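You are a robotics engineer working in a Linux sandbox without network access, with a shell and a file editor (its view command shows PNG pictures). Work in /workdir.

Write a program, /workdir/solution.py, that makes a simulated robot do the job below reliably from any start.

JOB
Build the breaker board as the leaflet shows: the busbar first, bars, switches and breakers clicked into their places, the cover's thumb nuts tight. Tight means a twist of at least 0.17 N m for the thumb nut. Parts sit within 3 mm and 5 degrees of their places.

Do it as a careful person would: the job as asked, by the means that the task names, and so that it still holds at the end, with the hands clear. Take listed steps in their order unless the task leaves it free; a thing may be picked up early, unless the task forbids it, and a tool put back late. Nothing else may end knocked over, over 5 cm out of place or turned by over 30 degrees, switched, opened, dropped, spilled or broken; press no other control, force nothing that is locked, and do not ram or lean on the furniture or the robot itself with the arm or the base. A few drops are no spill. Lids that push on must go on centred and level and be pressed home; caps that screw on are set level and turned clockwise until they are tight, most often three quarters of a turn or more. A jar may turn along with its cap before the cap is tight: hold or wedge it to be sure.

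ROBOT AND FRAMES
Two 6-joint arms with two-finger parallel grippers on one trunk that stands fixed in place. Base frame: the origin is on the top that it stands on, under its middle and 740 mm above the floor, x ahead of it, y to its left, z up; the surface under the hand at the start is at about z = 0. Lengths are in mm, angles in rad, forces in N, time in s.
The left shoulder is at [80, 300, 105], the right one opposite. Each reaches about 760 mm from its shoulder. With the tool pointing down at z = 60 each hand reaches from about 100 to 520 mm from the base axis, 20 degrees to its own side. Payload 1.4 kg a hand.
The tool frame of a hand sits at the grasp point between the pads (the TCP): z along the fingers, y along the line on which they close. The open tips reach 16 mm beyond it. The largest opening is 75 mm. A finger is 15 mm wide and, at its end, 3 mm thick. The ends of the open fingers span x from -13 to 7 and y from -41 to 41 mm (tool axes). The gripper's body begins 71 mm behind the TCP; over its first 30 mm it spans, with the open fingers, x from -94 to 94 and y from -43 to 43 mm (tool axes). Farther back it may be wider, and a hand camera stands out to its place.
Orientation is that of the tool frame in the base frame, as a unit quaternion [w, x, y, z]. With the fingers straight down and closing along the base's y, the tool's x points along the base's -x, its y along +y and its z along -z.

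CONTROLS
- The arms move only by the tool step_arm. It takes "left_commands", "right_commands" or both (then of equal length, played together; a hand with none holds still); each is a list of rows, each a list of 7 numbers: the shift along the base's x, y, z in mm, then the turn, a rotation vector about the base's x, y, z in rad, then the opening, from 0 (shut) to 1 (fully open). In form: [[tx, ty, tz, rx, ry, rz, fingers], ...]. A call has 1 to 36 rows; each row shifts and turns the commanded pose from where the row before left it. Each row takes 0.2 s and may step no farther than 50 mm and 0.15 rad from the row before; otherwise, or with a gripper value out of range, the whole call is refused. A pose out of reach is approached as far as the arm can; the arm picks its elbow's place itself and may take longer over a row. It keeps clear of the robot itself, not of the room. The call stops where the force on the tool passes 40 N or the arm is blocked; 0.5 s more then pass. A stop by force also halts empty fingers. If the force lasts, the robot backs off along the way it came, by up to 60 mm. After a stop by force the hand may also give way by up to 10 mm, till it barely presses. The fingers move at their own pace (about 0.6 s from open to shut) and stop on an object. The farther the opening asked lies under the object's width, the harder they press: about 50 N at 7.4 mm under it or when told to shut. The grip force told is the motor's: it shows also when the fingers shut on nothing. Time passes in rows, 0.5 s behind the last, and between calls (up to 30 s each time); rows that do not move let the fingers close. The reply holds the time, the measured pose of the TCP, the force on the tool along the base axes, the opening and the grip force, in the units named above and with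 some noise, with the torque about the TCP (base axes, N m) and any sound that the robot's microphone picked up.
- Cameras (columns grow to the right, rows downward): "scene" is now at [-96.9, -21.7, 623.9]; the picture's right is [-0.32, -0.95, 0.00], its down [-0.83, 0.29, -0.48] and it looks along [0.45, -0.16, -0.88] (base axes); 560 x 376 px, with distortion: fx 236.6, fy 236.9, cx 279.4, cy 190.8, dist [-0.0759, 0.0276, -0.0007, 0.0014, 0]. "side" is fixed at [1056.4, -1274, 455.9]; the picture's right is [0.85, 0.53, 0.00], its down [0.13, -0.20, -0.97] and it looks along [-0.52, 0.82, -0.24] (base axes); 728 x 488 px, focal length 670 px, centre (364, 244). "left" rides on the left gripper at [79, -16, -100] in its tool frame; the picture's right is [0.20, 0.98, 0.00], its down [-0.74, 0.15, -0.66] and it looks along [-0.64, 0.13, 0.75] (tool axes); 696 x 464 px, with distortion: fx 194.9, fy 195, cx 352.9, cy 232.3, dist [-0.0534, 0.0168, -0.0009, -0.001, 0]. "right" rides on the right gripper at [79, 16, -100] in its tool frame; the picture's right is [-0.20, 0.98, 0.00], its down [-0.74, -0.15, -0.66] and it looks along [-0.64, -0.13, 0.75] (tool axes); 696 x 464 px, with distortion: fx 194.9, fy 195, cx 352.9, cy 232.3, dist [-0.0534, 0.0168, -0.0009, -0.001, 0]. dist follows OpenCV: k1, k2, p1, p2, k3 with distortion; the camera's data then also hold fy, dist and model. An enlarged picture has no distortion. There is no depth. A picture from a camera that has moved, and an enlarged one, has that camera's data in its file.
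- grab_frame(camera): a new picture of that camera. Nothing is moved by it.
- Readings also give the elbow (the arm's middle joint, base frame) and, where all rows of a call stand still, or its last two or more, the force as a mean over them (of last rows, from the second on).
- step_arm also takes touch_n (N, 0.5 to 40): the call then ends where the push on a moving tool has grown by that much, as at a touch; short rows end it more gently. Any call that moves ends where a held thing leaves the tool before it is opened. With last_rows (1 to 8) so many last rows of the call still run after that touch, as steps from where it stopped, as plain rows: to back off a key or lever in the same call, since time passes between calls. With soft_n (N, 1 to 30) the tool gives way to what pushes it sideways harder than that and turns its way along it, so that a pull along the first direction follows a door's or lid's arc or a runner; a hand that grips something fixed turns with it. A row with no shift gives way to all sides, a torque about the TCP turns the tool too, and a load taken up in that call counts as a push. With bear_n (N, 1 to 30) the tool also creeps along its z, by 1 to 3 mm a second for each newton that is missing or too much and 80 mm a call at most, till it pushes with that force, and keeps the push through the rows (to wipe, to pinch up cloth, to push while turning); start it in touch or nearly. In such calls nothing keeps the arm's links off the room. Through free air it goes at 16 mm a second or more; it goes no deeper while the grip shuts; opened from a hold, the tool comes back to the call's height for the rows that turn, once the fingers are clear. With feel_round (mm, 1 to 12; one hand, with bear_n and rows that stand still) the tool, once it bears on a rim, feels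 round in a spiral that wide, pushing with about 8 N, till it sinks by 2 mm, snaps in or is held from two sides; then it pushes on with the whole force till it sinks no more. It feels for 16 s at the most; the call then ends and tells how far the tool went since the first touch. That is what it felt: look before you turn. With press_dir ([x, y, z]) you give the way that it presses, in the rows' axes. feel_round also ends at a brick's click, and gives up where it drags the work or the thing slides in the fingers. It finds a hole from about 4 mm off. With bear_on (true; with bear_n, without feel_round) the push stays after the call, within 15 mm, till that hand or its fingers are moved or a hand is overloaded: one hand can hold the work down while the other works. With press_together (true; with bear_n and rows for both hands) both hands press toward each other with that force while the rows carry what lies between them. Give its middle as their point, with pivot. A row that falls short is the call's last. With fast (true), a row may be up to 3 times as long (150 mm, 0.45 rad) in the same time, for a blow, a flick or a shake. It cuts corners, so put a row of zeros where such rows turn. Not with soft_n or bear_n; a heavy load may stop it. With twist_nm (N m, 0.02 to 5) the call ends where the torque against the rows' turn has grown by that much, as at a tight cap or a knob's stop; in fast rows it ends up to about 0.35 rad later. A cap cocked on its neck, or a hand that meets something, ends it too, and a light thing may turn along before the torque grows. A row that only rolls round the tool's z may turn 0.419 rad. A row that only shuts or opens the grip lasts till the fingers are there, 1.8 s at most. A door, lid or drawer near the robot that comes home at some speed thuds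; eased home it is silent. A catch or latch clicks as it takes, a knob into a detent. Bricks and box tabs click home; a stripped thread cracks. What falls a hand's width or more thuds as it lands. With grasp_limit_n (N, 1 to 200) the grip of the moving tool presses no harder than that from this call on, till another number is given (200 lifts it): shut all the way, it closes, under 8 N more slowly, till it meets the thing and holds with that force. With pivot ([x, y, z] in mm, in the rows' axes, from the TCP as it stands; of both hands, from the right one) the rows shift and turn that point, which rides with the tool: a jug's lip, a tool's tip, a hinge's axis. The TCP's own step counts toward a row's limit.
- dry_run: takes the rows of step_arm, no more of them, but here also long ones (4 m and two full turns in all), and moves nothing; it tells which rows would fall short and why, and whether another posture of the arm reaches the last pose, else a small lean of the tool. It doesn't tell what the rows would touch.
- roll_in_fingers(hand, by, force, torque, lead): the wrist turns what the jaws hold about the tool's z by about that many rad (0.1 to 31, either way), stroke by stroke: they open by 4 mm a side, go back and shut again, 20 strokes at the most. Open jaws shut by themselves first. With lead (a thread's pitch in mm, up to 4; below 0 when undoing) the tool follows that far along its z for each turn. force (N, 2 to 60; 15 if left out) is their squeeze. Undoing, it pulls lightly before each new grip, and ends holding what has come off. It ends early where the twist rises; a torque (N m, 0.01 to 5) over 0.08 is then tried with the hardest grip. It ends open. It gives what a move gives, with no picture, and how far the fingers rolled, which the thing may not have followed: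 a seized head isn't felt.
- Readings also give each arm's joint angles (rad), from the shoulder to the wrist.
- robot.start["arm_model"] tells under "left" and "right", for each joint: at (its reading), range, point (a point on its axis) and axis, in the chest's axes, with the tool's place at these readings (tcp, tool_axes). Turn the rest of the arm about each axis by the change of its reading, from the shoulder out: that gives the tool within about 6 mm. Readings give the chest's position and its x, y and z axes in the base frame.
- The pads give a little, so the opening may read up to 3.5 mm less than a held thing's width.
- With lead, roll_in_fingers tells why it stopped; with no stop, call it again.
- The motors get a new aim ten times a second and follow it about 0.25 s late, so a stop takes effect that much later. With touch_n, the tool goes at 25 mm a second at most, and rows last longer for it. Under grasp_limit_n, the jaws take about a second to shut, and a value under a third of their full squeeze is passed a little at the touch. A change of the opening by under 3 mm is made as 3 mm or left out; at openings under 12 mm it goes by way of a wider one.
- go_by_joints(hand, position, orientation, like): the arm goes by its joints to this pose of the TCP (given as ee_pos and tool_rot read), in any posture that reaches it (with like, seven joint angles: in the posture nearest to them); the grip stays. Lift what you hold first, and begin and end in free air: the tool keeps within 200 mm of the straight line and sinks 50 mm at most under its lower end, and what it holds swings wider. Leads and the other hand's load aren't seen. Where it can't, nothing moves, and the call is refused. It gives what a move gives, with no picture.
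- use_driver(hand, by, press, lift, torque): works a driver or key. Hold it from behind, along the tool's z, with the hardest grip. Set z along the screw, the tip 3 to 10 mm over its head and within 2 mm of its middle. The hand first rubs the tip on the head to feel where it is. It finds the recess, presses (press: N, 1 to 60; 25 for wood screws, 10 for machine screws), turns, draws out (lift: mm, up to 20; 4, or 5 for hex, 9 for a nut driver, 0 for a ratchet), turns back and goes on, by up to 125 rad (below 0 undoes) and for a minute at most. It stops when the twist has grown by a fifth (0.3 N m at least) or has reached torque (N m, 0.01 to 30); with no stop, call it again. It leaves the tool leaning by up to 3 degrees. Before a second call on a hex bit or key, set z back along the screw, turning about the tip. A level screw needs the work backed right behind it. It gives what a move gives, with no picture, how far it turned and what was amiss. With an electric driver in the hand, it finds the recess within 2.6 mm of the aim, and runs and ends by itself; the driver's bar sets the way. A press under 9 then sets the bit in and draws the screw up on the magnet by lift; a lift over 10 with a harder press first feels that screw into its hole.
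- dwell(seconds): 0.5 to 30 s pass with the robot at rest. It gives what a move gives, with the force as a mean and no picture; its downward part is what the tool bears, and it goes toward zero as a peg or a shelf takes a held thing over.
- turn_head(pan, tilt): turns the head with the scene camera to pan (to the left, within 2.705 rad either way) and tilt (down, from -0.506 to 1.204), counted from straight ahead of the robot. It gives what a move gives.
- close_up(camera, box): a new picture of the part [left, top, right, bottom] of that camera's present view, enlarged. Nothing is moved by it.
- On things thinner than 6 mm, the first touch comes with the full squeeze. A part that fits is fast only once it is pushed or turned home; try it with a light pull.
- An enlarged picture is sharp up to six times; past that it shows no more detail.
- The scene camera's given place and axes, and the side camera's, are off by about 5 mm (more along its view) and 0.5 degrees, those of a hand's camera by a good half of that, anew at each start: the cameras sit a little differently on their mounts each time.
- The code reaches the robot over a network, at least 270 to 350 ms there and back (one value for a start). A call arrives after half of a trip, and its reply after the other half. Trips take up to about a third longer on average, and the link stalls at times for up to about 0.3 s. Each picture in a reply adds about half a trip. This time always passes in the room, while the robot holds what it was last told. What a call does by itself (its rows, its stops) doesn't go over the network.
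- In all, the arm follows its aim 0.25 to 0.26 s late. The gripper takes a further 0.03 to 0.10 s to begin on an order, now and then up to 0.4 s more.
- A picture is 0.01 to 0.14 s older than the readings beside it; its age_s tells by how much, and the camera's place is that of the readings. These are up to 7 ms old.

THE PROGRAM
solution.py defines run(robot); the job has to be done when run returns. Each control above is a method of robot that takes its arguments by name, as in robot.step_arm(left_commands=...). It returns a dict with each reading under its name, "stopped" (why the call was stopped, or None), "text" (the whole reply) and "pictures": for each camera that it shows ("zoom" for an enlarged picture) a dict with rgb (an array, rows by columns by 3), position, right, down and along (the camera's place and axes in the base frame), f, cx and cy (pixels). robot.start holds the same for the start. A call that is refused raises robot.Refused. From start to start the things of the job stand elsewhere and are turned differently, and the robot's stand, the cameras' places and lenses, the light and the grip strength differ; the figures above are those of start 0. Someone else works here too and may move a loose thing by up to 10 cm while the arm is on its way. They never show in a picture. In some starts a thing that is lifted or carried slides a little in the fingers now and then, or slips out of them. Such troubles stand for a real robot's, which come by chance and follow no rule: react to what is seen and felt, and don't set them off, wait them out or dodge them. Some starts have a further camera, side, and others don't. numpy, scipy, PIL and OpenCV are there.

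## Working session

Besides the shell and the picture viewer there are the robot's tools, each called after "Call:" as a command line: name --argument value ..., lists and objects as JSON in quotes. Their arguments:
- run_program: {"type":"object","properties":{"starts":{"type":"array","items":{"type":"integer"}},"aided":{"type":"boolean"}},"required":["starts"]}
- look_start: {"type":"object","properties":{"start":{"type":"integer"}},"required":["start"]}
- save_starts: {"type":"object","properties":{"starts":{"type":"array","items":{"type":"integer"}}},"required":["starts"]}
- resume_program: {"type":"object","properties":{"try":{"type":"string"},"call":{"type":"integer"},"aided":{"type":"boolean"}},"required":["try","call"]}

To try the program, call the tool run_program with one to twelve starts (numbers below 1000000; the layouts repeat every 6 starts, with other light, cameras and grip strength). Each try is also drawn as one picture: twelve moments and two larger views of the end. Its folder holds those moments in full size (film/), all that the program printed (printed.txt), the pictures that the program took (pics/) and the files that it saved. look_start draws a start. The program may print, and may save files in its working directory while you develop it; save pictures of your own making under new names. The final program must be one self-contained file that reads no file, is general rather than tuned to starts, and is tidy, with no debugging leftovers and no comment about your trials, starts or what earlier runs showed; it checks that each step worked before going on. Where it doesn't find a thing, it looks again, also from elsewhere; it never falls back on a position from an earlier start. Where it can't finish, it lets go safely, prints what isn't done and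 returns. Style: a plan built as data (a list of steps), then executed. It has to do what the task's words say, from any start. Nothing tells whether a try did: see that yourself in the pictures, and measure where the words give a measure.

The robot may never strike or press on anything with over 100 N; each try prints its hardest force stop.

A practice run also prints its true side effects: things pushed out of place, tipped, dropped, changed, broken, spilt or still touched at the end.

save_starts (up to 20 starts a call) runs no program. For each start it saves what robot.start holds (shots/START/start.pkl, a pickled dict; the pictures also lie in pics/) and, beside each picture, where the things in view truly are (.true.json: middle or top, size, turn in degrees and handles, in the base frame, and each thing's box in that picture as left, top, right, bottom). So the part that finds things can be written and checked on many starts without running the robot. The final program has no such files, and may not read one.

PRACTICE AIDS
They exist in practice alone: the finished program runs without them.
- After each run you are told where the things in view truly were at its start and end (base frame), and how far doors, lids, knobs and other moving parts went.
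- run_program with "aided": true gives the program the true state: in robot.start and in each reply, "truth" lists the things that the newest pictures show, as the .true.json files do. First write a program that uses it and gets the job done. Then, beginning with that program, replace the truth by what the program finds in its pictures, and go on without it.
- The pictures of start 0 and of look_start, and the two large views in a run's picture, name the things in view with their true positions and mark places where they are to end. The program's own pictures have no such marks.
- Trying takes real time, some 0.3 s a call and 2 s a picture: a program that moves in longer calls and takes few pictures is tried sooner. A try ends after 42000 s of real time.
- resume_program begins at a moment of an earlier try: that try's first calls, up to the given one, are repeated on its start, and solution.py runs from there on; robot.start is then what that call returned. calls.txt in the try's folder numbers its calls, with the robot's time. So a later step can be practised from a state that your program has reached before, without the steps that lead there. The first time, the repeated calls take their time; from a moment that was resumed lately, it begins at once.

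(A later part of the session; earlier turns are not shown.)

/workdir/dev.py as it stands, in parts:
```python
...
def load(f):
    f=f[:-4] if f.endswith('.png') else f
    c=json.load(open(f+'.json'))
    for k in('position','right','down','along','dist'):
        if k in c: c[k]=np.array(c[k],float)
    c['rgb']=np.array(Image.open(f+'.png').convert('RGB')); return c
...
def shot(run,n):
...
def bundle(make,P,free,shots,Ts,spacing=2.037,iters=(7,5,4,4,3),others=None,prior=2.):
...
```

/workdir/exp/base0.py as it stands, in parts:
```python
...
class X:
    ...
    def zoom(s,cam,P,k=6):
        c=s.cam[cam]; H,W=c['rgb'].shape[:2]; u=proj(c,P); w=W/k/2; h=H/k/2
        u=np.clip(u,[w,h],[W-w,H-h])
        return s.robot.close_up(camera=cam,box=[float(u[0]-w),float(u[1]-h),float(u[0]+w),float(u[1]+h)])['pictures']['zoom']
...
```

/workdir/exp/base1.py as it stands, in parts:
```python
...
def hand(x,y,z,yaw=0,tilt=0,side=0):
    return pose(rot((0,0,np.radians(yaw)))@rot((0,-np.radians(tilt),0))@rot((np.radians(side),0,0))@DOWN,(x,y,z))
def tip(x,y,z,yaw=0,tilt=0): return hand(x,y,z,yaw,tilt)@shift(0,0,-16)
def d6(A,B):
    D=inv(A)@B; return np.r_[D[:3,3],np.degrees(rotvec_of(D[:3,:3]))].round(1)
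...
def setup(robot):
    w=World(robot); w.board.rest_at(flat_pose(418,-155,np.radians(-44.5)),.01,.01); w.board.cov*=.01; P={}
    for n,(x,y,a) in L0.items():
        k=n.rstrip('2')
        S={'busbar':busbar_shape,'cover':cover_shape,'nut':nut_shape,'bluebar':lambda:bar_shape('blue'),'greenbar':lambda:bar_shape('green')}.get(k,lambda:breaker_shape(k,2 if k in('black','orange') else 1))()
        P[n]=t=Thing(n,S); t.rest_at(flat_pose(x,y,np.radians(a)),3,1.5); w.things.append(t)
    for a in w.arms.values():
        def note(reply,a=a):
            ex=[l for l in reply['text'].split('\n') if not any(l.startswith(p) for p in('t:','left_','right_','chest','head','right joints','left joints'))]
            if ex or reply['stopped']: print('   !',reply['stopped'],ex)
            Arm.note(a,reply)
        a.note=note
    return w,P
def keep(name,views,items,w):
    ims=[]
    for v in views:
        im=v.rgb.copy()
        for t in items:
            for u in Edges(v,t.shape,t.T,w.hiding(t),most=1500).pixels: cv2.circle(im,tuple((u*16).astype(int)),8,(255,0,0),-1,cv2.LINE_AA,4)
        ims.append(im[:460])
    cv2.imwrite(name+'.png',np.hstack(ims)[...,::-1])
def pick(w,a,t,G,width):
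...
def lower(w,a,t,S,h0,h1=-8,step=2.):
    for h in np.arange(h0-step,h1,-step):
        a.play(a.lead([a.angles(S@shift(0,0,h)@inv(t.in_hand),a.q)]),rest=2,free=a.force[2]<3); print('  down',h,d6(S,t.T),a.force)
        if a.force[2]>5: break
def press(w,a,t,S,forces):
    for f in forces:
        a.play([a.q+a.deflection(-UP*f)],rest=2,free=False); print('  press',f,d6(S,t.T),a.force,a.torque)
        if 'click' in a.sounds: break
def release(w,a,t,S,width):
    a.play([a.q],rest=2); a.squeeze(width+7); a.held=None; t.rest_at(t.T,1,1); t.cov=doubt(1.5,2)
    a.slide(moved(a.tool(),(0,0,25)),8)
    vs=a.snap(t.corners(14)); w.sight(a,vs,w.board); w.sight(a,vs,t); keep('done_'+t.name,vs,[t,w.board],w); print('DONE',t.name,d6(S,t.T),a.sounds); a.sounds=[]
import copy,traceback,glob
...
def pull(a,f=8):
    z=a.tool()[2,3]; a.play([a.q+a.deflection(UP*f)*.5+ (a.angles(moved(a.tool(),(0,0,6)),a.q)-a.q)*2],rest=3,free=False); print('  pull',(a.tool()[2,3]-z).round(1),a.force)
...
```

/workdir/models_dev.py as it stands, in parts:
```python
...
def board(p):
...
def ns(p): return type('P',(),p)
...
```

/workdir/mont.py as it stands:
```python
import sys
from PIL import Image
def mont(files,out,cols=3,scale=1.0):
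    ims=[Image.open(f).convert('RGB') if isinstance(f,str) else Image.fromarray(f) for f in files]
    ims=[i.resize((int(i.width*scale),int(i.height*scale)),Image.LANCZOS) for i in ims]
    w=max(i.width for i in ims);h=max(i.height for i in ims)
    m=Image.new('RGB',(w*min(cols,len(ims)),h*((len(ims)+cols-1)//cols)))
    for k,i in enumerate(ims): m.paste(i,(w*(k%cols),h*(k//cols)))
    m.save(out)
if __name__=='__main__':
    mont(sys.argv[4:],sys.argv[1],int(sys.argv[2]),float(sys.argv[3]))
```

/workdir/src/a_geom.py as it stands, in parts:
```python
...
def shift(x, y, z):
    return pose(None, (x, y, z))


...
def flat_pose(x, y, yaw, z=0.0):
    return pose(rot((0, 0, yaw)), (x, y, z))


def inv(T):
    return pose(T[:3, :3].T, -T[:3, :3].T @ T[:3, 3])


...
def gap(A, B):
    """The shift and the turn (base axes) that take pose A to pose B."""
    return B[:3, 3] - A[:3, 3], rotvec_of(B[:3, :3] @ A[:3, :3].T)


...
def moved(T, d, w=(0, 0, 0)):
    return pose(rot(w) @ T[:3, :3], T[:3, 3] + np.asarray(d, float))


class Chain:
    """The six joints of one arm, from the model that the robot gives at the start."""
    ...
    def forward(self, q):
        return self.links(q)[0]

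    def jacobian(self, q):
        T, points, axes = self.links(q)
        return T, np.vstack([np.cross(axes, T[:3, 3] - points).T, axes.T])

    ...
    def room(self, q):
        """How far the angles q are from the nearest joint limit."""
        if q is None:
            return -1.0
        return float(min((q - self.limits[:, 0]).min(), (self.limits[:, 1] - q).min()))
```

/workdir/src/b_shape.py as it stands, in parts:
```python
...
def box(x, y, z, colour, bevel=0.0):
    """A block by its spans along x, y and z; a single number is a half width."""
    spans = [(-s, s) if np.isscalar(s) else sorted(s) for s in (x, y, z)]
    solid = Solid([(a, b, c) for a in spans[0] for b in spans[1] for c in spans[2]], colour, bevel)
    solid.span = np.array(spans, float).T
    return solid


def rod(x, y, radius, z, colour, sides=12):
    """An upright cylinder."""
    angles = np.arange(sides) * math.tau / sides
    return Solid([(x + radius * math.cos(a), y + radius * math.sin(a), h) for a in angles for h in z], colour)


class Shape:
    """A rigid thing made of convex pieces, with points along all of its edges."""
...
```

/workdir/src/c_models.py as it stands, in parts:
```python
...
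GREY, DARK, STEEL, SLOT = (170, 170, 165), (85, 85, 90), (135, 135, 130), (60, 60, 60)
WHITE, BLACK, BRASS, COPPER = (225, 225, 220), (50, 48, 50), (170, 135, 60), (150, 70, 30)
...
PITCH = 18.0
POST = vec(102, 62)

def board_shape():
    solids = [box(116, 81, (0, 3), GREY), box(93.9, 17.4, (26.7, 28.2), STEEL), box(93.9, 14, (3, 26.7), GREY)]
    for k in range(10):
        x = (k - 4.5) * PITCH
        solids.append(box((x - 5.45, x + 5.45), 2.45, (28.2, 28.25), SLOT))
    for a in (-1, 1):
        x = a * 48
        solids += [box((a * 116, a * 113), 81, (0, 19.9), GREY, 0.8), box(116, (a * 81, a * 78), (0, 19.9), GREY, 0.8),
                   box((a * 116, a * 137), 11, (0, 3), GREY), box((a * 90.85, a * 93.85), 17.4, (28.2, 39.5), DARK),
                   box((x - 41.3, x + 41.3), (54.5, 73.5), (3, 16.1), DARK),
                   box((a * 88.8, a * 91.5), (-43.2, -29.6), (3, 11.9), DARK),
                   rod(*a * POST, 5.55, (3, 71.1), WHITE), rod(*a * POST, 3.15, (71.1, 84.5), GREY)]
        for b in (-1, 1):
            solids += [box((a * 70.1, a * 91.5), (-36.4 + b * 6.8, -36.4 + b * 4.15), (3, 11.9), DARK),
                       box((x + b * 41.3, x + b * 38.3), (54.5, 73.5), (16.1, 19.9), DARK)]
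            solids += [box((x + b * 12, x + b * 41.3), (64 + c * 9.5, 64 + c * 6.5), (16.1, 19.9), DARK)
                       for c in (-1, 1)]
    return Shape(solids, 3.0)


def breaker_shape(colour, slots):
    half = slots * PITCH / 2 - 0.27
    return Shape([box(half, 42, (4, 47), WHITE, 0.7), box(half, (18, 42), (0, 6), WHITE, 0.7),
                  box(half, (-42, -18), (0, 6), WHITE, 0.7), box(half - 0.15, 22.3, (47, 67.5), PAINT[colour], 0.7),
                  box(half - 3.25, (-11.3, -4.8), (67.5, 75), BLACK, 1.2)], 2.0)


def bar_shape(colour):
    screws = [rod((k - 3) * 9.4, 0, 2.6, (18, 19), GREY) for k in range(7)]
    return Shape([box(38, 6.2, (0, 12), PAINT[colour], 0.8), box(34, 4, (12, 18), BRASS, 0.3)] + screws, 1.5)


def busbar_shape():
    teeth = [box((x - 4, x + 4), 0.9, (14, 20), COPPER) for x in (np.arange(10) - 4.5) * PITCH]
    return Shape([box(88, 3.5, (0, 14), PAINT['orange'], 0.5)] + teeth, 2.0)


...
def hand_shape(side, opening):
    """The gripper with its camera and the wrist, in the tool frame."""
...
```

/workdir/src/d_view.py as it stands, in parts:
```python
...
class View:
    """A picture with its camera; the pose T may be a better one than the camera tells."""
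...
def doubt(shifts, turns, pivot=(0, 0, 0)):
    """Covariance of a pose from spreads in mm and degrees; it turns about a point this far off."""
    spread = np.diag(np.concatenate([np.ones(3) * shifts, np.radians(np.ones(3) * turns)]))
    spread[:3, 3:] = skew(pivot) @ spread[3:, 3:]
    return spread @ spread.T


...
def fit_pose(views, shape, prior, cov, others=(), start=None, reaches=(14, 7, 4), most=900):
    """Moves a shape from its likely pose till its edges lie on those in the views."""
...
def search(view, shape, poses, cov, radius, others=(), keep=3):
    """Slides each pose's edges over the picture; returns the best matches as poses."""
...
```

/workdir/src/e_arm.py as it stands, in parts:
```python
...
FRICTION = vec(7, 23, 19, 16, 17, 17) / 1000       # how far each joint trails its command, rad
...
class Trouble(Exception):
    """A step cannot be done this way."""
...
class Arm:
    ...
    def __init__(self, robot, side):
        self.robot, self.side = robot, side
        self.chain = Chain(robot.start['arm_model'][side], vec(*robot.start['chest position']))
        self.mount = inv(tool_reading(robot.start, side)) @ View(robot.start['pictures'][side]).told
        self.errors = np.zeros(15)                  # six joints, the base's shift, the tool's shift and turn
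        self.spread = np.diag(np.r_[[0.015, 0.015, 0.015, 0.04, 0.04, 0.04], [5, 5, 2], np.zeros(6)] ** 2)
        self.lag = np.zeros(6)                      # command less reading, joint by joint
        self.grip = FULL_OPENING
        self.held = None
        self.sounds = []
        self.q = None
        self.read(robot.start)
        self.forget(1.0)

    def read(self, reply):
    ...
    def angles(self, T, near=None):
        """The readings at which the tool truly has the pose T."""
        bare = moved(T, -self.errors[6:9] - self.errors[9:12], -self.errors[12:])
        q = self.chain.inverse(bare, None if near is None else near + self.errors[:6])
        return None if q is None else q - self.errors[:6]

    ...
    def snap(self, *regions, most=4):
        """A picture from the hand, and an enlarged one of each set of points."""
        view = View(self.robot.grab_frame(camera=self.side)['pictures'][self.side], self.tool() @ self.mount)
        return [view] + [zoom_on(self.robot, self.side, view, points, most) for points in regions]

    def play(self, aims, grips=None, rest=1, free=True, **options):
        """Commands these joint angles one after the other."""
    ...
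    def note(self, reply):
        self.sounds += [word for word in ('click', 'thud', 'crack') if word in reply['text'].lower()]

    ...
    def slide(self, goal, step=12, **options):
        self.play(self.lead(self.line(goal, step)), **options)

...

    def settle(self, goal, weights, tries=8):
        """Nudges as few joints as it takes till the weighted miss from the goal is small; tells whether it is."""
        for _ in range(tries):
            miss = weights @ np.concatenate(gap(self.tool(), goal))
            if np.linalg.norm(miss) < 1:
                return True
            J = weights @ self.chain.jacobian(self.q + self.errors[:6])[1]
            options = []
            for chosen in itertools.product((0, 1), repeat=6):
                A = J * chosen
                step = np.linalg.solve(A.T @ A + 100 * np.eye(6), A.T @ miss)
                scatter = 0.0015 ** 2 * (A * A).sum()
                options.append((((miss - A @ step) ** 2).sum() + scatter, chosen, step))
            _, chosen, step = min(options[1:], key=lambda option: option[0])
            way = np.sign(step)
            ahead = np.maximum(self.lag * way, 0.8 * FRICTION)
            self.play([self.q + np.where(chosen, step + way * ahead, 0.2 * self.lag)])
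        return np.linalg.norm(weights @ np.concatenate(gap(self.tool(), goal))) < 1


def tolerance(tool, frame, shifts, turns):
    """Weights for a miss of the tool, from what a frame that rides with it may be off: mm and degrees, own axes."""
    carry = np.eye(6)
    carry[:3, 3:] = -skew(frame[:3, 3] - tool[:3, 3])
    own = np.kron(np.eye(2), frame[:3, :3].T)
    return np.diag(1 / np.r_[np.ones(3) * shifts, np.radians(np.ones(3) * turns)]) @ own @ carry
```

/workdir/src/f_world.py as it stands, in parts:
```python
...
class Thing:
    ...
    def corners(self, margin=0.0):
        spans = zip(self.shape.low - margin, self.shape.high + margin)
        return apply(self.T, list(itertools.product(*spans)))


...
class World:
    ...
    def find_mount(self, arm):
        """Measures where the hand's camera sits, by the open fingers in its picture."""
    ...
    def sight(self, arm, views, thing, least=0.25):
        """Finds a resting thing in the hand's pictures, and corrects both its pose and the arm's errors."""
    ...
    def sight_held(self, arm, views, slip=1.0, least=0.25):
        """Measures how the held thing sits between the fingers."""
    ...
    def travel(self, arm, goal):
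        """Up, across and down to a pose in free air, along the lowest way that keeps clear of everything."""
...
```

```bash
cd /workdir; ls runs/013_start6/pics | grep png | tr '\n' ' '; ls runs/006_start6/pics | grep png | tr '\n' ' '; python3 - <<'EOF'
from dev import *
import glob
f=sorted(glob.glob('runs/013_start6/pics/*zoom.png')); g=sorted(glob.glob('runs/006_start6/pics/*zoom.png'))
ims=[load(x)['rgb'] for x in (f[-3],f[-2],g[1],g[3],g[5],g[7])]
mont([np.clip(255*(i/255.)**.7,0,255).astype('u1') for i in ims],'pics/m.png',2)
EOF
```

```text
000_left.png 000_right.png 000_scene.png 000_side.png 001_right.png 002_zoom.png 004_right.png 007_right.png 008_zoom.png 010_right.png 011_zoom.png 020_right.png 021_zoom.png 024_right.png 025_zoom.png 033_right.png 034_zoom.png 044_right.png 045_zoom.png 048_right.png 049_zoom.png 065_right.png 066_zoom.png 069_right.png 070_zoom.png 072_right.png 073_zoom.png 082_right.png 083_zoom.png 086_right.png 087_zoom.png 091_right.png 092_zoom.png 103_right.png 104_zoom.png 107_right.png 108_zoom.png 123_right.png 124_zoom.png 000_left.png 000_right.png 000_scene.png 000_side.png 003_right.png 004_zoom.png 005_zoom.png 006_zoom.png 008_zoom.png 009_zoom.png 010_zoom.png 011_zoom.png 015_right.png 016_zoom.png 017_zoom.png 018_zoom.png 019_zoom.png 020_zoom.png 024_right.png 025_zoom.png 026_zoom.png 027_zoom.png 028_zoom.png 029_zoom.png 033_right.png 034_zoom.png 035_zoom.png 036_zoom.png 037_zoom.png 041_right.png 042_zoom.png 046_right.png 047_zoom.png 051_right.png 052_zoom.png 056_right.png 057_zoom.png 061_right.png 062_zoom.png 066_right.png 067_zoom.png 071_right.png 072_zoom.png 076_right.png 077_zoom.png 080_right.png 081_zoom.png 085_right.png 086_zoom.png 091_right.png 092_zoom.png 093_zoom.png 094_zoom.png 098_right.png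 099_zoom.png 100_zoom.png 101_zoom.png 105_right.png 106_zoom.png 107_zoom.png 108_zoom.png 113_right.png 114_zoom.png 115_zoom.png 119_right.png 120_zoom.png 121_zoom.png 124_right.png 126_zoom.png 127_zoom.png 130_right.png 131_zoom.png 132_zoom.png 
```

View /workdir/pics/m.png

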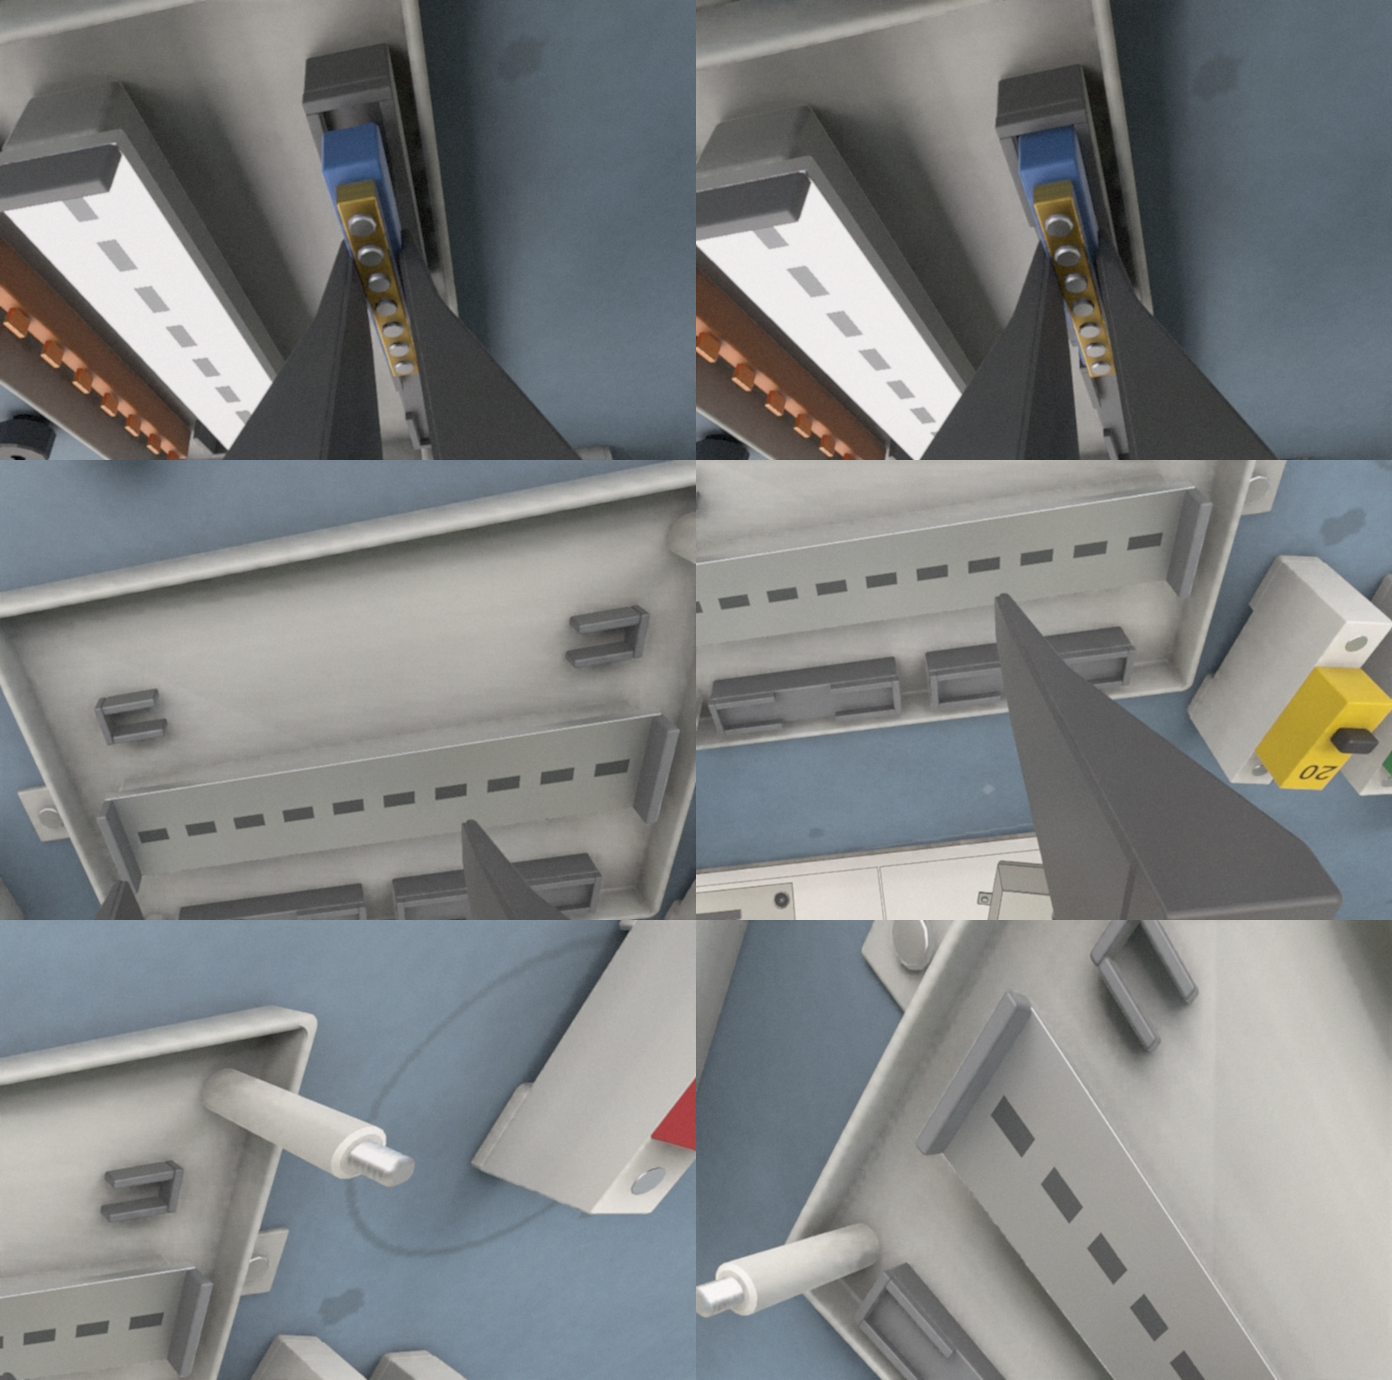

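```bash
cd /workdir; cat >> dev.py <<'EOF'
def logged(run):
    """(call number, views, state after the following non-picture call's start) for each hand picture of a Spy run"""
    d=glob.glob(f'/workdir/runs/{run}*')[0]; L=pickle.load(open(d+'/log.pkl','rb')); S=pickle.load(open(d+'/states.pkl','rb'))
    fs=[f for f in sorted(glob.glob(d+'/pics/*.png')) if not f.split('/')[-1].startswith('000')]
    calls=[l for l in L if l[1] in('grab_frame','close_up')]; fs=fs[-len(calls):]; out=[]
    for (n,name,k,r),f in zip(calls,fs):
        if name=='grab_frame': out.append([n,k['camera'],[f]])
        elif out: out[-1][0]=n; out[-1][2].append(f)
    res=[]
    for n,cam,ff in out:
        if cam in('left','right'):
            st=S[n]; a=st['arms'][cam]; c=Chain.__new__(Chain); c.__dict__.update(a['chainvars']); e=a['errors']
            tool=moved(c.forward(a['q']+e[:6]),e[6:9]+e[9:12],e[12:])
            res.append(dict(n=n,files=ff,cam=tool@a['mount'],tool=tool,opening=a['opening'],held=None if a['heldi'] is None else st['things'][a['heldi']]['name'],T={t['name']:t['T'] for t in st['things']},side=cam))
    return res
def views_of(s): return [View(load(f),s['cam']) for f in s['files']]
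exec(open('/workdir/src/c_models.py').read())
EOF
cat >> models_dev.py <<'EOF'
BP2=dict(L=116.,W=81.,H=22.,t=3.,fl=4.,rz=30.,rw=17.5,rl=94.,sl=5.45,sw=2.45,es=90.8,et=3.1,ez=41.7,ew=17.5,hx=48.,hy=64.,hl=41.6,hw=9.7,hz=22.,hf=18.,ht=3.2,hg=12.,cy=-36.4,cw=7.,ct=3.,cx0=70.,cx1=91.7,cz=14.,px=102.,py=62.,pr=5.6,pz=73.,sr=3.1,sz=86.5,pw=14.,pl=92.,rt=1.5,bv=.6,tx=137.,tw=11.,tz=3.)
def board2(p):
    P=ns(p); b=P.bv
    s=[box(P.L,P.W,(0,P.fl),GREY),box(P.rl,P.rw,(P.rz-P.rt,P.rz),STEEL),box(P.pl,P.pw,(P.fl,P.rz-P.rt),GREY,2)]
    s+=[box(((k-4.5)*18-P.sl,(k-4.5)*18+P.sl),P.sw,(P.rz,P.rz+.05),SLOT) for k in range(10)]
    for a in(-1,1):
        s+=[box((a*P.L,a*(P.L-P.t)),P.W,(0,P.H),GREY,1),box(P.L,(a*P.W,a*(P.W-P.t)),(0,P.H),GREY,1),
            box((a*P.L,a*P.tx),P.tw,(0,P.tz),GREY),box((a*P.es,a*(P.es+P.et)),P.ew,(P.rz,P.ez),DARK,b),
            box((a*P.hx-P.hl,a*P.hx+P.hl),(P.hy-P.hw,P.hy+P.hw),(P.fl,P.hf),DARK,b),
            box((a*P.cx1,a*(P.cx1-P.ct)),(P.cy-P.cw,P.cy+P.cw),(P.fl,P.cz),DARK,b),
            rod(a*P.px,a*P.py,P.pr,(P.fl,P.pz),WHITE),rod(a*P.px,a*P.py,P.sr,(P.pz,P.sz),GREY)]
        for d in(-1,1):
            s+=[box((a*P.cx0,a*P.cx1),(P.cy+d*P.cw,P.cy+d*(P.cw-P.ct)),(P.fl,P.cz),DARK,b),
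                box((a*P.hx+d*P.hl,a*P.hx+d*(P.hl-P.ht)),(P.hy-P.hw,P.hy+P.hw),(P.hf,P.hz),DARK,b)]
            for c in(-1,1):
                s+=[box((a*P.hx+d*P.hg,a*P.hx+d*P.hl),(P.hy+c*P.hw,P.hy+c*(P.hw-P.ht)),(P.hf,P.hz),DARK,b)]
    return s
EOF
cat > t.py <<'EOF'
from dev import *
exec(open('models_dev.py').read())
P0,Ts=pickle.load(open('board2.pkl','rb'))
shots=[shot('005_start6',n) for n in(15,22,29,36)]+[shot('006_start6',n) for n in(3,15,24,33)]
Ts=[T@shift(0,0,-2) for T in Ts]; oth=[() for s in shots]
for s in logged('013'):
    if s['n'] in(21,29,41,72,77,90):
        shots.append(views_of(s)); Ts.append(s['T']['board']@shift(0,0,-2))
        oth.append([(hand_shape('right',round(s['opening'])),s['tool']),(busbar_shape(),s['T']['busbar']),(bar_shape('blue'),s['T']['bluebar']),(breaker_shape('yellow',1),s['T']['yellow'])])
free='L W H t fl rz rw rl es et ez ew hx hy hl hw hf ht cy cw ct cx0 cx1 cz px py pr pz sr sz pw pl tx tw'.split()
P,Ts=bundle(board2,BP2,free,shots,Ts,others=oth,iters=(5,4,3))
pickle.dump((P,Ts),open('board3.pkl','wb'))
# parts on the table seen in the same shots
L0=dict(orange=(213,-238,-66),red=(219,-54,-54),yellow=(360,1,-58),green=(335,50,-49))
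B=flat_pose(411,-156,np.radians(-44.5))
for vs,T in list(zip(shots,Ts))[:8]:
    for n,(x,y,a) in L0.items():
        S=breaker_shape(n,2 if n=='orange' else 1); pr=T@inv(B)@flat_pose(x,y,np.radians(a)); cov=doubt((5,5,3),(.2,.2,2))
        st=search(vs[0],S,[pr],cov,16)
        if st:
            f=max((fit_pose(vs,S,pr,cov,start=s) for s in st),key=lambda f:f.score)
            if f.score>.4: print(n,round(f.score,2),f.count,(B@inv(T)@f.T)[:3,3],np.sqrt(f.cov[2,2]).round(2))
EOF
time python3 t.py
```

```text
L=116.14(0.04) W=81.04(0.03) H=22.19(0.03) t=3.20(0.01) fl=4.80(0.04) rz=30.31(0.03) rw=16.90(0.02) rl=94.12(0.04) es=90.70(0.03) et=3.52(0.03) ez=41.73(0.05) ew=16.99(0.03) hx=47.98(0.02) hy=64.01(0.03) hl=41.38(0.02) hw=9.47(0.02) hf=17.98(0.04) ht=3.01(0.03) cy=-36.41(0.02) cw=6.98(0.02) ct=2.92(0.03) cx0=70.08(0.05) cx1=91.69(0.04) cz=14.02(0.06) px=102.09(0.04) py=61.98(0.03) pr=5.82(0.01) pz=73.31(0.07) sr=3.17(0.02) sz=86.69(0.08) pw=14.46(0.03) pl=91.72(0.04) tx=137.86(0.06) tw=11.81(0.04)
scores [0.59 0.64 0.66 0.61 0.54 0.61 0.59 0.58 0.67 0.67 0.67 0.54 0.54 0.55]
yellow 0.65 568 [359.69   3.43  -1.48] 0.31
green 0.45 349 [333.73  50.98  -1.22] 0.67
yellow 0.67 327 [359.48   3.77  -1.92] 0.5
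orange 0.55 26 [ 214.82 -240.16    0.13] 2.82
orange 0.73 50 [ 213.59 -240.23   -1.46] 2.08
red 0.67 400 [217.87 -55.44  -0.86] 0.39
red 0.72 384 [218.3  -54.8   -1.06] 0.35
yellow 0.65 751 [359.85   3.37  -1.57] 0.26
green 0.51 505 [333.95  51.86  -1.77] 0.42
orange 0.65 20 [ 214.14 -240.42   -0.29] 2.76
red 0.64 364 [217.41 -55.24  -1.05] 0.44
orange 0.56 421 [ 213.96 -241.32   -1.8 ] 0.46
yellow 0.66 214 [359.7    0.07  -0.03] 1.16
orange 0.56 471 [ 214.75 -241.12   -1.01] 0.32
red 0.68 39 [219.17 -56.94  -0.19] 2.94
yellow 0.57 370 [359.7    0.33  -0.05] 0.4
green 0.64 372 [334.04  48.7   -0.96] 0.62
real	0m24.677s
user	0m35.713s
sys	0m0.726s
```

```bash
cd /workdir
python3 - <<'EOF'
s=open('src/c_models.py').read()
a=s.index('def board_shape'); b=s.index('def breaker_shape')
s=s[:a]+'''def board_shape():
    solids = [box(116, 81, (0, 4.3), GREY), box(94, 17, (28.8, 30.2), STEEL), box(91.7, 14.4, (4, 28.8), GREY, 2)]
    for k in range(10):
        x = (k - 4.5) * PITCH
        solids.append(box((x - 5.45, x + 5.45), 2.45, (30.2, 30.25), SLOT))
    for a in (-1, 1):
        x = a * 48
        solids += [box((a * 116.1, a * 113), 81, (0, 22.1), GREY, 1), box(116, (a * 81, a * 77.9), (0, 22.1), GREY, 1),
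                   box((a * 116, a * 138), 11.8, (0, 3), GREY), box((a * 90.7, a * 94.2), 17, (30, 41.7), DARK, 0.6),
                   box((x - 41.4, x + 41.4), (54.5, 73.5), (4, 18), DARK, 0.6),
                   box((a * 88.7, a * 91.7), (-43.4, -29.4), (4, 14), DARK, 0.6),
                   rod(*a * POST, 5.8, (4, 73.2), WHITE), rod(*a * POST, 3.15, (73.2, 86.6), GREY)]
        for b in (-1, 1):
            solids += [box((a * 70, a * 91.7), (-36.4 + b * 7, -36.4 + b * 4.05), (4, 14), DARK, 0.6),
                       box((x + b * 41.4, x + b * 38.4), (54.5, 73.5), (18, 22), DARK, 0.6)]
            solids += [box((x + b * 12, x + b * 41.4), (64 + c * 9.5, 64 + c * 6.5), (18, 22), DARK, 0.6)
                       for c in (-1, 1)]
    return Shape(solids, 3.0)


'''+s[b:]
s=s.replace("box(half, 42, (4, 47), WHITE, 0.7)","box(half, 42, (4, 46), WHITE, 0.7)").replace("(47, 67.5)","(46, 66.4)").replace("(67.5, 75)","(66.4, 74.2)")
open('src/c_models.py','w').write(s)
s=open('src/e_arm.py').read()
s=s.replace("self.sounds += [word for word in ('click', 'thud', 'crack') if word in reply['text'].lower()]","self.heard += str(reply.get('heard', ''))").replace("self.sounds = []","self.heard = ''")
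s=s.replace('''    def settle(self, goal, weights, tries=8):''','''    def tipped(self, q, rise):
        """The angles q with the shoulder alone turned so that the tool rises by so many mm."""
        rate = self.chain.jacobian(q)[1][2, 1]
        return q + np.eye(6)[1] * rise / rate

    def dip(self, depth, rows=5):
        """Lowers the tool by the shoulder alone: with the other joints at rest it keeps its line best."""
        step, lag = self.tipped(self.q, -depth) - self.q, 0.2 * self.lag
        lag[1] = FRICTION[1] * np.sign(step[1])
        self.play([self.q + lag + step * (k + 1) / rows for k in range(rows)], rest=2, free=depth < 0)

    def line_up(self, goal, weights, above):
        """Settles so far above a goal that a dip will take the tool through it."""
        q = self.angles(goal, self.q)
        if self.chain.room(q) < 0:
            raise Trouble('out of reach')
        hover = self.tool(self.tipped(q, above))
        d, w = gap(self.tool(), hover)
        if np.linalg.norm(d) > 4 or np.linalg.norm(w) > 0.03:
            self.slide(hover, 6)
        swing = self.chain.jacobian(q)[1][:, 1]
        level = np.eye(6) - np.outer(swing / swing[2], np.eye(6)[2])
        return self.settle(hover, np.vstack([weights @ level, np.eye(6)[2] / (0.7 * above)]))

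    def settle(self, goal, weights, tries=10):''')
open('src/e_arm.py','w').write(s)
s=open('exp/base1.py').read()
s=s.replace("if 'click' in a.sounds: break","if a.heard: break").replace("a.sounds); a.sounds=[]","a.heard); a.heard=''").replace("flat_pose(418,-155,","flat_pose(411,-156,")
s+='''
def look(w,a,t,slip=.4):
    vs=a.snap(t.corners(14)); w.sight(a,vs,w.board); w.sight_held(a,vs,slip); return vs
def peck(w,a,t,S,entry,above=4,tol=((.4,.4,9),(1.2,.6,.4)),tries=4,forces=(10,15,20,25,30,35)):
    E=S@shift(0,0,entry)
    for k in range(tries):
        for i in range(2):
            vs=look(w,a,t); g=E@inv(t.in_hand); q=a.q; ok=a.line_up(g,tolerance(g,E,*tol),above); print('  lined',ok,d6(S,t.T))
        keep(f'over_{t.name}_{k}',vs,[t,w.board],w)
        a.dip(d6(S,t.T)[2]+2); print('  dipped',d6(S,t.T),a.force)
        vs=look(w,a,t); print('  seen',d6(S,t.T)); keep(f'in_{t.name}_{k}',vs,[t,w.board],w)
        if d6(S,t.T)[2]<entry-1:
            press(w,a,t,S,forces)
            if a.heard: return True
            a.play([a.q],rest=2); pull(a); return False
        a.dip(-(above+entry-d6(S,t.T)[2]))
'''
open('exp/base1.py','w').write(s)
EOF
cat > exp/e7.py <<'EOF'
def main(robot,w,P,a):
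    B=w.board.T
    print('mount',w.find_mount(a),a.mount[:3,3])
    w.travel(a,hand(390,-160,140,-44,14)); vs=a.snap(); w.sight(a,vs,w.board)
    for n,S,G,width,h,off in (('busbar',(0,-36.4,4),tip(-3,0,4,0,10),7,10,0),('orange',(-36,0,26),tip(-3,0,50,0,8),44.6,4,0),('red',(-9,0,26),tip(-3,0,50,0,8),44.6,4,6),('yellow',(9,0,26),tip(-3,0,50,0,8),44.6,4,6)):
        t=P[n]; S=B@shift(*S)
        pick(w,a,t,G,width)
        w.travel(a,S@shift(off*2,0,40)@inv(t.in_hand))
        look(w,a,t)
        if off: a.slide(S@shift(off,0,h+6)@inv(t.in_hand),6); look(w,a,t)
        peck(w,a,t,S@shift(.5 if off else 0,0,0),h)
        release(w,a,t,S,width)
EOF
./mk src/[a-f]_*.py exp/base1.py exp/e7.py
```

```text
(no output)
```

Call:
run_program --starts '[6]'

```text
start 6: the program ran to its end; ended at 244 s after 190 calls; force stops 0; side effects: none; picture: runs/014_start6/film.png
truly, at the start (base frame, mm): comb busbar middle [437.0, -408.0, 10.0], turned -21.0 degrees; breaker board cover middle [661.0, -305.0, 41.0], turned -43.0 degrees; blue neutral bar middle [491.0, -336.0, 10.0], turned -57.0 degrees; green earth bar middle [594.0, -419.0, 10.0], turned -34.0 degrees; black main switch middle [326.0, 147.0, 37.0], turned -11.0 degrees; orange safety switch middle [213.0, -238.0, 37.0], turned -66.0 degrees; red breaker middle [219.0, -54.0, 37.0], turned -54.0 degrees; yellow breaker middle [360.0, 1.0, 37.0], turned -58.0 degrees; yellow breaker middle [123.0, 44.0, 37.0], turned -71.0 degrees; blue breaker middle [126.0, -107.0, 37.0], turned -72.0 degrees; blue breaker middle [220.0, 194.0, 37.0], turned -43.0 degrees; green breaker middle [335.0, 50.0, 37.0], turned -49.0 degrees; thumb nut middle [300.0, -280.0, 9.0], turned -62.0 degrees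; thumb nut middle [367.0, -284.0, 9.0], turned -48.0 degrees; torch middle [297.0, 410.0, 22.0], turned -25.0 degrees; leaflet middle [639.0, 34.0, 133.0], turned -44.0 degrees
truly, at the end (base frame, mm): comb busbar middle [384.0, -181.0, 14.0], turned -45.0 degrees; breaker board cover middle [661.0, -305.0, 41.0], turned -43.0 degrees; blue neutral bar middle [491.0, -336.0, 10.0], turned -57.0 degrees; green earth bar middle [594.0, -419.0, 10.0], turned -34.0 degrees; black main switch middle [326.0, 147.0, 37.0], turned -11.0 degrees; orange safety switch middle [385.0, -130.0, 62.0], turned -45.0 degrees; red breaker middle [404.0, -149.0, 62.0], turned -45.0 degrees; yellow breaker middle [416.0, -162.0, 62.0], turned -45.0 degrees; yellow breaker middle [123.0, 44.0, 37.0], turned -71.0 degrees; blue breaker middle [126.0, -107.0, 37.0], turned -72.0 degrees; blue breaker middle [220.0, 194.0, 37.0], turned -43.0 degrees; green breaker middle [335.0, 50.0, 37.0], turned -49.0 degrees; thumb nut middle [300.0, -280.0, 9.0], turned -62.0 degrees; thumb nut middle [367.0, -284.0, 9.0], turned -48.0 degrees; torch middle [297.0, 410.0, 22.0], turned -25.0 degrees; leaflet middle [639.0, 34.0, 133.0], turned -44.0 degrees
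.3 -1.  -0.1  0.6 -0.1] [ 1.6  0.2 17.5] [-0.1 -0.1  0. ]
[146]   press 25 [ 0.1 -2.7 -2.7 -0.3  0.5 -0.1] [ 1.1  0.1 21.7] [-0. -0. -0.]
[147]    ! None ['heard: snap']
[147]   press 30 [-0.3 -3.4 -4.3 -0.3  0.4 -0. ] [ 2.7  2.1 27.6] [-0.7  0.6 -0.1]
[152]    match board [0.53] 0.59 1104 [ 1.  -0.3  0.7  0.1 -0.1 -0.1]
[152]    match red [0.55] 0.56 239 [ 1.  -2.4 -0.1 -2.8 -1.5 -0.3]
[152] DONE red [ 1.3 -0.2 -0.1 -0.1 -2.2 -0.3] snap
[152]    travel right [357.   5. 111.] height 150 spare 8.1 13
[155]    match yellow [0.53, 0.53] 0.58 615 [-0.6  0.2  2.6  0.1  0.2  0.8]
[158]    match yellow [0.49, 0.49] 0.54 613 [ 1.3 -1.7  0.3 -0.   0.  -0.2]
[161] at grasp [-0.3 -0.3 -0.6 -0.5 -0.8  0.3] [ 0.5  0.3 -0.4]
[162] width 44.5 [-0.8 -0.1 -0.6 -0.5 -0.8  0.4]
[165]    match yellow [0.48, 0.48] 0.47 557 [-0.3  0.4  1.  -0.1 -0.1  0. ]
[165] in hand [-2.1 -0.5  0.2 -0.6  0.7  0.3] 44.5
[165]    travel right [ 423. -168.  132.] height 210 spare 14.9 20
[168]    match board [0.52] 0.57 915 [-0.7  0.6 -1.   0.2  0.2 -0.1]
[168]    match yellow [0.53] 0.53 480 [ 0.4 -0.1 -0.1 -0.1 -0.3  0.1]
[171]    match board [0.58] 0.59 1048 [-0.2  0.3  0.7 -0.  -0.1  0.1]
[171]    match yellow [0.47] 0.49 304 [ 0.4 -0.5  0.  -0.7 -0.4 -0.2]
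[173]    match board [0.57] 0.59 1036 [ 0. -0. -0.  0. -0. -0.]
[173]    match yellow [0.47] 0.49 304 [ 0.  -0.   0.  -0.1 -0.1 -0. ]
[175]   lined True [ 0.6  0.9  8.   0.5 -0.3 -0.1]
[177]    match board [0.57] 0.59 1129 [ 0.3 -0.2 -0.1  0.   0.   0. ]
[177]    match yellow [0.5] 0.51 286 [ 0.1 -0.1 -0.1 -0.1 -0.  -0. ]
[177]   lined True [ 0.5  0.7  8.1  0.4 -0.4 -0.2]
[178]   dipped [ 0.  -0.6  2.4 -0.4  0.  -0.2] [-0.6 -0.9  0.5]
[180]    match board [0.57] 0.6 1162 [-0.7  0.2  0.2  0.1  0.1 -0. ]
[180]    match yellow [0.51] 0.5 262 [-0.   0.   0.1  0.   0.  -0.1]
[180]   seen [ 0.5 -0.3  2.4 -0.4 -0.1 -0.3]
[181]   press 10 [ 1.6 -0.4  0.1 -0.6 -0.2 -0.3] [0.9 0.4 4.9] [-0.  -0.1  0. ]
[182]   press 15 [ 1.8 -1.1 -0.4 -0.7 -0.2 -0.3] [ 1.   0.3 10.8] [-0. -0.  0.]
[183]   press 20 [ 1.6 -1.3 -1.4 -0.9 -0.2 -0.3] [ 1.1  0.3 17.1] [-0.1 -0.1  0.1]
[184]   press 25 [ 0.8 -3.1 -3.  -1.2 -0.1 -0.3] [ 1.1  0.5 21.6] [-0.  -0.1  0. ]
[185]    ! None ['heard: snap']
[185]   press 30 [ 1.  -3.4 -4.6 -1.2 -0.2 -0.4] [ 0.1  1.  25.8] [-0.1 -0.2 -0.1]
[190]    match board [0.55] 0.61 950 [ 0.7 -0.6 -0.6  0.1  0.1 -0.1]
[190]    match yellow [0.46] 0.51 258 [-0.8  0.1  0.  -0.1 -0.4  0.2]
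[190] DONE yellow [ 0.7 -0.3 -0.4 -0.1 -0.7 -0.1] snap
```

```bash
cd /workdir/runs/014_start6; grep -v "match board\|travel" printed.txt | cut -c1-130 | head -88; python3 ../../mont.py ../../pics/m.png 1 1 in_orange_0.png in_yellow_0.png done_yellow.png
```

```text
[2] mount 0.6000865674241577 [  85.    14.4 -104.4]
[7]    match busbar [0.34, 0.34, 0.32, 0.31] 0.4 747 [ 2.8  0.9 -0.3 -1.   0.5 -0.1]
[10]    match busbar [0.29, 0.29, 0.3, 0.19] 0.34 888 [-0.2 -0.5 -0.8 -2.3  0.8  0.1]
[13] at grasp [-0.2  0.1  0.5 -0.1 -0.5 -0.2] [2.2 0.  1.5]
[14] width 6.2 [-0.2  0.5  0.5 -0.2 -0.5  0.1]
[17]    match busbar [0.38, 0.38] 0.37 551 [ 1.  -0.3  0.7 -1.1 -0.1 -0.1]
[17] in hand [ 0.6 -0.5  1.1 -1.2  0.  -0. ] 6.2
[20]    match busbar [0.29] 0.29 506 [ 0.   0.1 -0.  -0.1  0.1  0. ]
[22]    match busbar [0.29] 0.29 508 [ 0.   0.  -0.   0.2 -0.1 -0. ]
[25]   lined True [ 0.6  0.8 14.   0.3 -0.1  0. ]
[27]    match busbar [0.31] 0.31 545 [ 0.1  0.1 -0.2  0.5 -0.2  0.2]
[32]   lined True [ 0.4  1.  13.9  0.6 -0.3 -0.3]
[33]   dipped [-0.3 -0.8 -0.2 -1.2  0.6 -0.2] [-2.  -0.1  1. ]
[35]    match busbar [0.27] 0.29 512 [-0.  -1.2 -0.3 -2.7  1.3  0.2]
[35]   seen [ 1.2 -1.1  0.  -4.  -0.6 -0. ]
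[36]   press 10 [ 1.6 -1.6 -0.2 -4.1 -0.8 -0. ] [-1.4  0.8  3.8] [-0.2 -0.2  0.1]
[37]   press 15 [ 2.5 -1.6 -1.5 -4.2 -1.  -0. ] [ 0.2  1.  10.7] [-0.1 -0.1  0.1]
[38]   press 20 [ 2.4 -2.  -2.1 -4.3 -1.  -0.1] [ 0.2  0.7 15.9] [-0.1 -0.1  0.1]
[39]   press 25 [ 2.3 -2.8 -2.7 -4.5 -1.  -0.1] [-0.1  0.5 21.8] [-0.1 -0.2  0. ]
[40]   press 30 [ 1.3 -4.4 -4.3 -4.8 -0.8 -0. ] [-0.1  0.3 26.5] [ 0.  -0.1  0.1]
[41]   press 35 [ 1.  -5.6 -7.8 -4.9 -0.7 -0.1] [ 0.9  0.1 30.5] [0.1 0.  0. ]
[43]   pull 9.7 [-0.7  0.  -1.7]
[48]    match busbar [0.2] 0.24 668 [ 2.1 -0.1 -1.4 -1.1 -1.4  0.2]
[48] DONE busbar [ 2.8 -0.5  8.9 -3.8 -0.9 -0. ] 
[51]    match orange [0.64, 0.64] 0.66 740 [-0.8 -0.3 -0.3  0.4  0.6 -0.1]
[54]    match orange [0.63, 0.63] 0.64 728 [-0.5  0.1 -0.2  0.   0.2  0.2]
[58] at grasp [ 0.5 -0.2  1.2  1.3  0.2 -0.7] [-1.6 -1.1  1.6]
[59] width 44.8 [ 0.4  0.2  1.4  1.2  0.2 -0.7]
[62]    match orange [0.59, 0.59] 0.58 708 [ 0.3 -0.2  0.  -0.2 -0.   0.4]
[62] in hand [ 0.7  1.3  1.5  1.3 -0.4 -0.2] 44.8
[65]    match orange [0.52] 0.52 599 [ 0.  -0.1  0.1 -0.1 -0.1  0. ]
[67]    match orange [0.52] 0.52 600 [-0.  0.  0.  0.  0. -0.]
[76]   lined True [ 0.   0.7  8.2  0.8 -0.4 -0.2]
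[78]    match orange [0.54] 0.54 581 [ 0.1 -0.1  0.1 -0.2 -0.1  0. ]
[80]   lined True [ 0.3  0.8  8.3  0.6 -0.8 -0.1]
[81]   dipped [ 0.4  0.3  0.7 -0.4 -0.7  0. ] [-1.5 -0.8  0.5]
[83]    match orange [0.5] 0.51 571 [ 0.3 -0.4 -0.2 -0.3 -0.2  0.1]
[83]   seen [ 1.2 -0.   0.9 -0.4 -1.1  0.1]
[84]   press 10 [ 1.3 -0.2  0.4 -0.5 -1.1  0.1] [1.  0.3 6.9] [ 0.  -0.1  0. ]
[85]   press 15 [ 2.2 -0.8  0.1 -0.6 -1.2  0. ] [ 1.4  0.4 12.8] [-0.  -0.1  0. ]
[86]   press 20 [ 2.  -0.7 -0.5 -0.4 -1.2  0. ] [ 0.6  0.5 17.8] [-0. -0.  0.]
[87]   press 25 [ 1.6 -1.3 -1.5 -0.4 -1.3  0.1] [ 0.8  0.2 22. ] [-0.  -0.   0.1]
[88]   press 30 [ 1.3 -2.9 -3.1 -0.4 -1.3  0.1] [ 0.3  0.5 26.2] [-0.1 -0.1  0. ]
[89]    ! None ['heard: snap']
[89]   press 35 [ 0.8 -3.8 -7.8 -0.7 -1.3  0.1] [ 1.6  1.6 29.8] [-0.2  0.3 -0. ]
[94]    match orange [0.58] 0.59 580 [-0.7  0.1  0.  -0.   1.1 -0.2]
[94] DONE orange [ 0.7 -0.2 -0.3 -0.  -0.7 -0.1] snap
[97]    match red [0.65, 0.65] 0.68 614 [-1.9 -2.3  1.9  0.1  0.7  0.3]
[100]    match red [0.63, 0.63] 0.65 612 [ 0.7 -0.4 -0.  -0.   0.2 -0.1]
[104] at grasp [-1.9  0.4  0.1 -0.1 -1.1  0.1] [ 0.1  0.9 -0.5]
[105] width 44.5 [-3.   0.9  0.2 -0.2 -1.4  0.2]
[108]    match red [0.58, 0.58] 0.58 581 [ 1.4  0.   1.3 -0.1 -0.3 -0.2]
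[108] in hand [-3.8  0.   1.1 -0.1  1.2 -0. ] 44.5
[111]    match red [0.54] 0.56 455 [ 0.4 -0.   0.  -0.2 -0.6  0.4]
[114]    match red [0.46] 0.51 297 [ 0.2 -0.4  0.  -0.5 -0.2 -0.3]
[116]    match red [0.47] 0.5 296 [ 0.  -0.1  0.  -0.1 -0.  -0.1]
[127]   lined False [1.3 0.7 8.4 0.8 0.4 0.2]
[129]    match red [0.49] 0.51 285 [-0.  -0.1 -0.  -0.  -0.   0.1]
[139]   lined False [ 0.7  0.7  6.4  0.9  0.4 -0.2]
[140]   dipped [-0.1  0.4  1.2  0.2  0.9 -0.2] [-0.9 -0.8 -0.4]
[142]    match red [0.47] 0.49 253 [-0.  -0.  -0.1  0.1  0.1 -0.1]
[142]   seen [ 0.1  0.1  1.6  0.1  0.9 -0.2]
[143]   press 10 [ 0.3 -0.5  0.8 -0.   0.7 -0.1] [0.7 0.3 5.9] [-0.1 -0.  -0.1]
[144]   press 15 [ 0.3 -0.8 -0.2 -0.2  0.7 -0.1] [ 1.6  0.2 12.9] [-0.1 -0.   0. ]
[145]   press 20 [ 0.6 -1.3 -1.  -0.1  0.6 -0.1] [ 1.6  0.2 17.5] [-0.1 -0.1  0. ]
[146]   press 25 [ 0.1 -2.7 -2.7 -0.3  0.5 -0.1] [ 1.1  0.1 21.7] [-0. -0. -0.]
[147]    ! None ['heard: snap']
[147]   press 30 [-0.3 -3.4 -4.3 -0.3  0.4 -0. ] [ 2.7  2.1 27.6] [-0.7  0.6 -0.1]
[152]    match red [0.55] 0.56 239 [ 1.  -2.4 -0.1 -2.8 -1.5 -0.3]
[152] DONE red [ 1.3 -0.2 -0.1 -0.1 -2.2 -0.3] snap
[155]    match yellow [0.53, 0.53] 0.58 615 [-0.6  0.2  2.6  0.1  0.2  0.8]
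[158]    match yellow [0.49, 0.49] 0.54 613 [ 1.3 -1.7  0.3 -0.   0.  -0.2]
[161] at grasp [-0.3 -0.3 -0.6 -0.5 -0.8  0.3] [ 0.5  0.3 -0.4]
[162] width 44.5 [-0.8 -0.1 -0.6 -0.5 -0.8  0.4]
[165]    match yellow [0.48, 0.48] 0.47 557 [-0.3  0.4  1.  -0.1 -0.1  0. ]
[165] in hand [-2.1 -0.5  0.2 -0.6  0.7  0.3] 44.5
[168]    match yellow [0.53] 0.53 480 [ 0.4 -0.1 -0.1 -0.1 -0.3  0.1]
[171]    match yellow [0.47] 0.49 304 [ 0.4 -0.5  0.  -0.7 -0.4 -0.2]
[173]    match yellow [0.47] 0.49 304 [ 0.  -0.   0.  -0.1 -0.1 -0. ]
[175]   lined True [ 0.6  0.9  8.   0.5 -0.3 -0.1]
[177]    match yellow [0.5] 0.51 286 [ 0.1 -0.1 -0.1 -0.1 -0.  -0. ]
[177]   lined True [ 0.5  0.7  8.1  0.4 -0.4 -0.2]
[178]   dipped [ 0.  -0.6  2.4 -0.4  0.  -0.2] [-0.6 -0.9  0.5]
[180]    match yellow [0.51] 0.5 262 [-0.   0.   0.1  0.   0.  -0.1]
[180]   seen [ 0.5 -0.3  2.4 -0.4 -0.1 -0.3]
[181]   press 10 [ 1.6 -0.4  0.1 -0.6 -0.2 -0.3] [0.9 0.4 4.9] [-0.  -0.1  0. ]
[182]   press 15 [ 1.8 -1.1 -0.4 -0.7 -0.2 -0.3] [ 1.   0.3 10.8] [-0. -0.  0.]
[183]   press 20 [ 1.6 -1.3 -1.4 -0.9 -0.2 -0.3] [ 1.1  0.3 17.1] [-0.1 -0.1  0.1]
```

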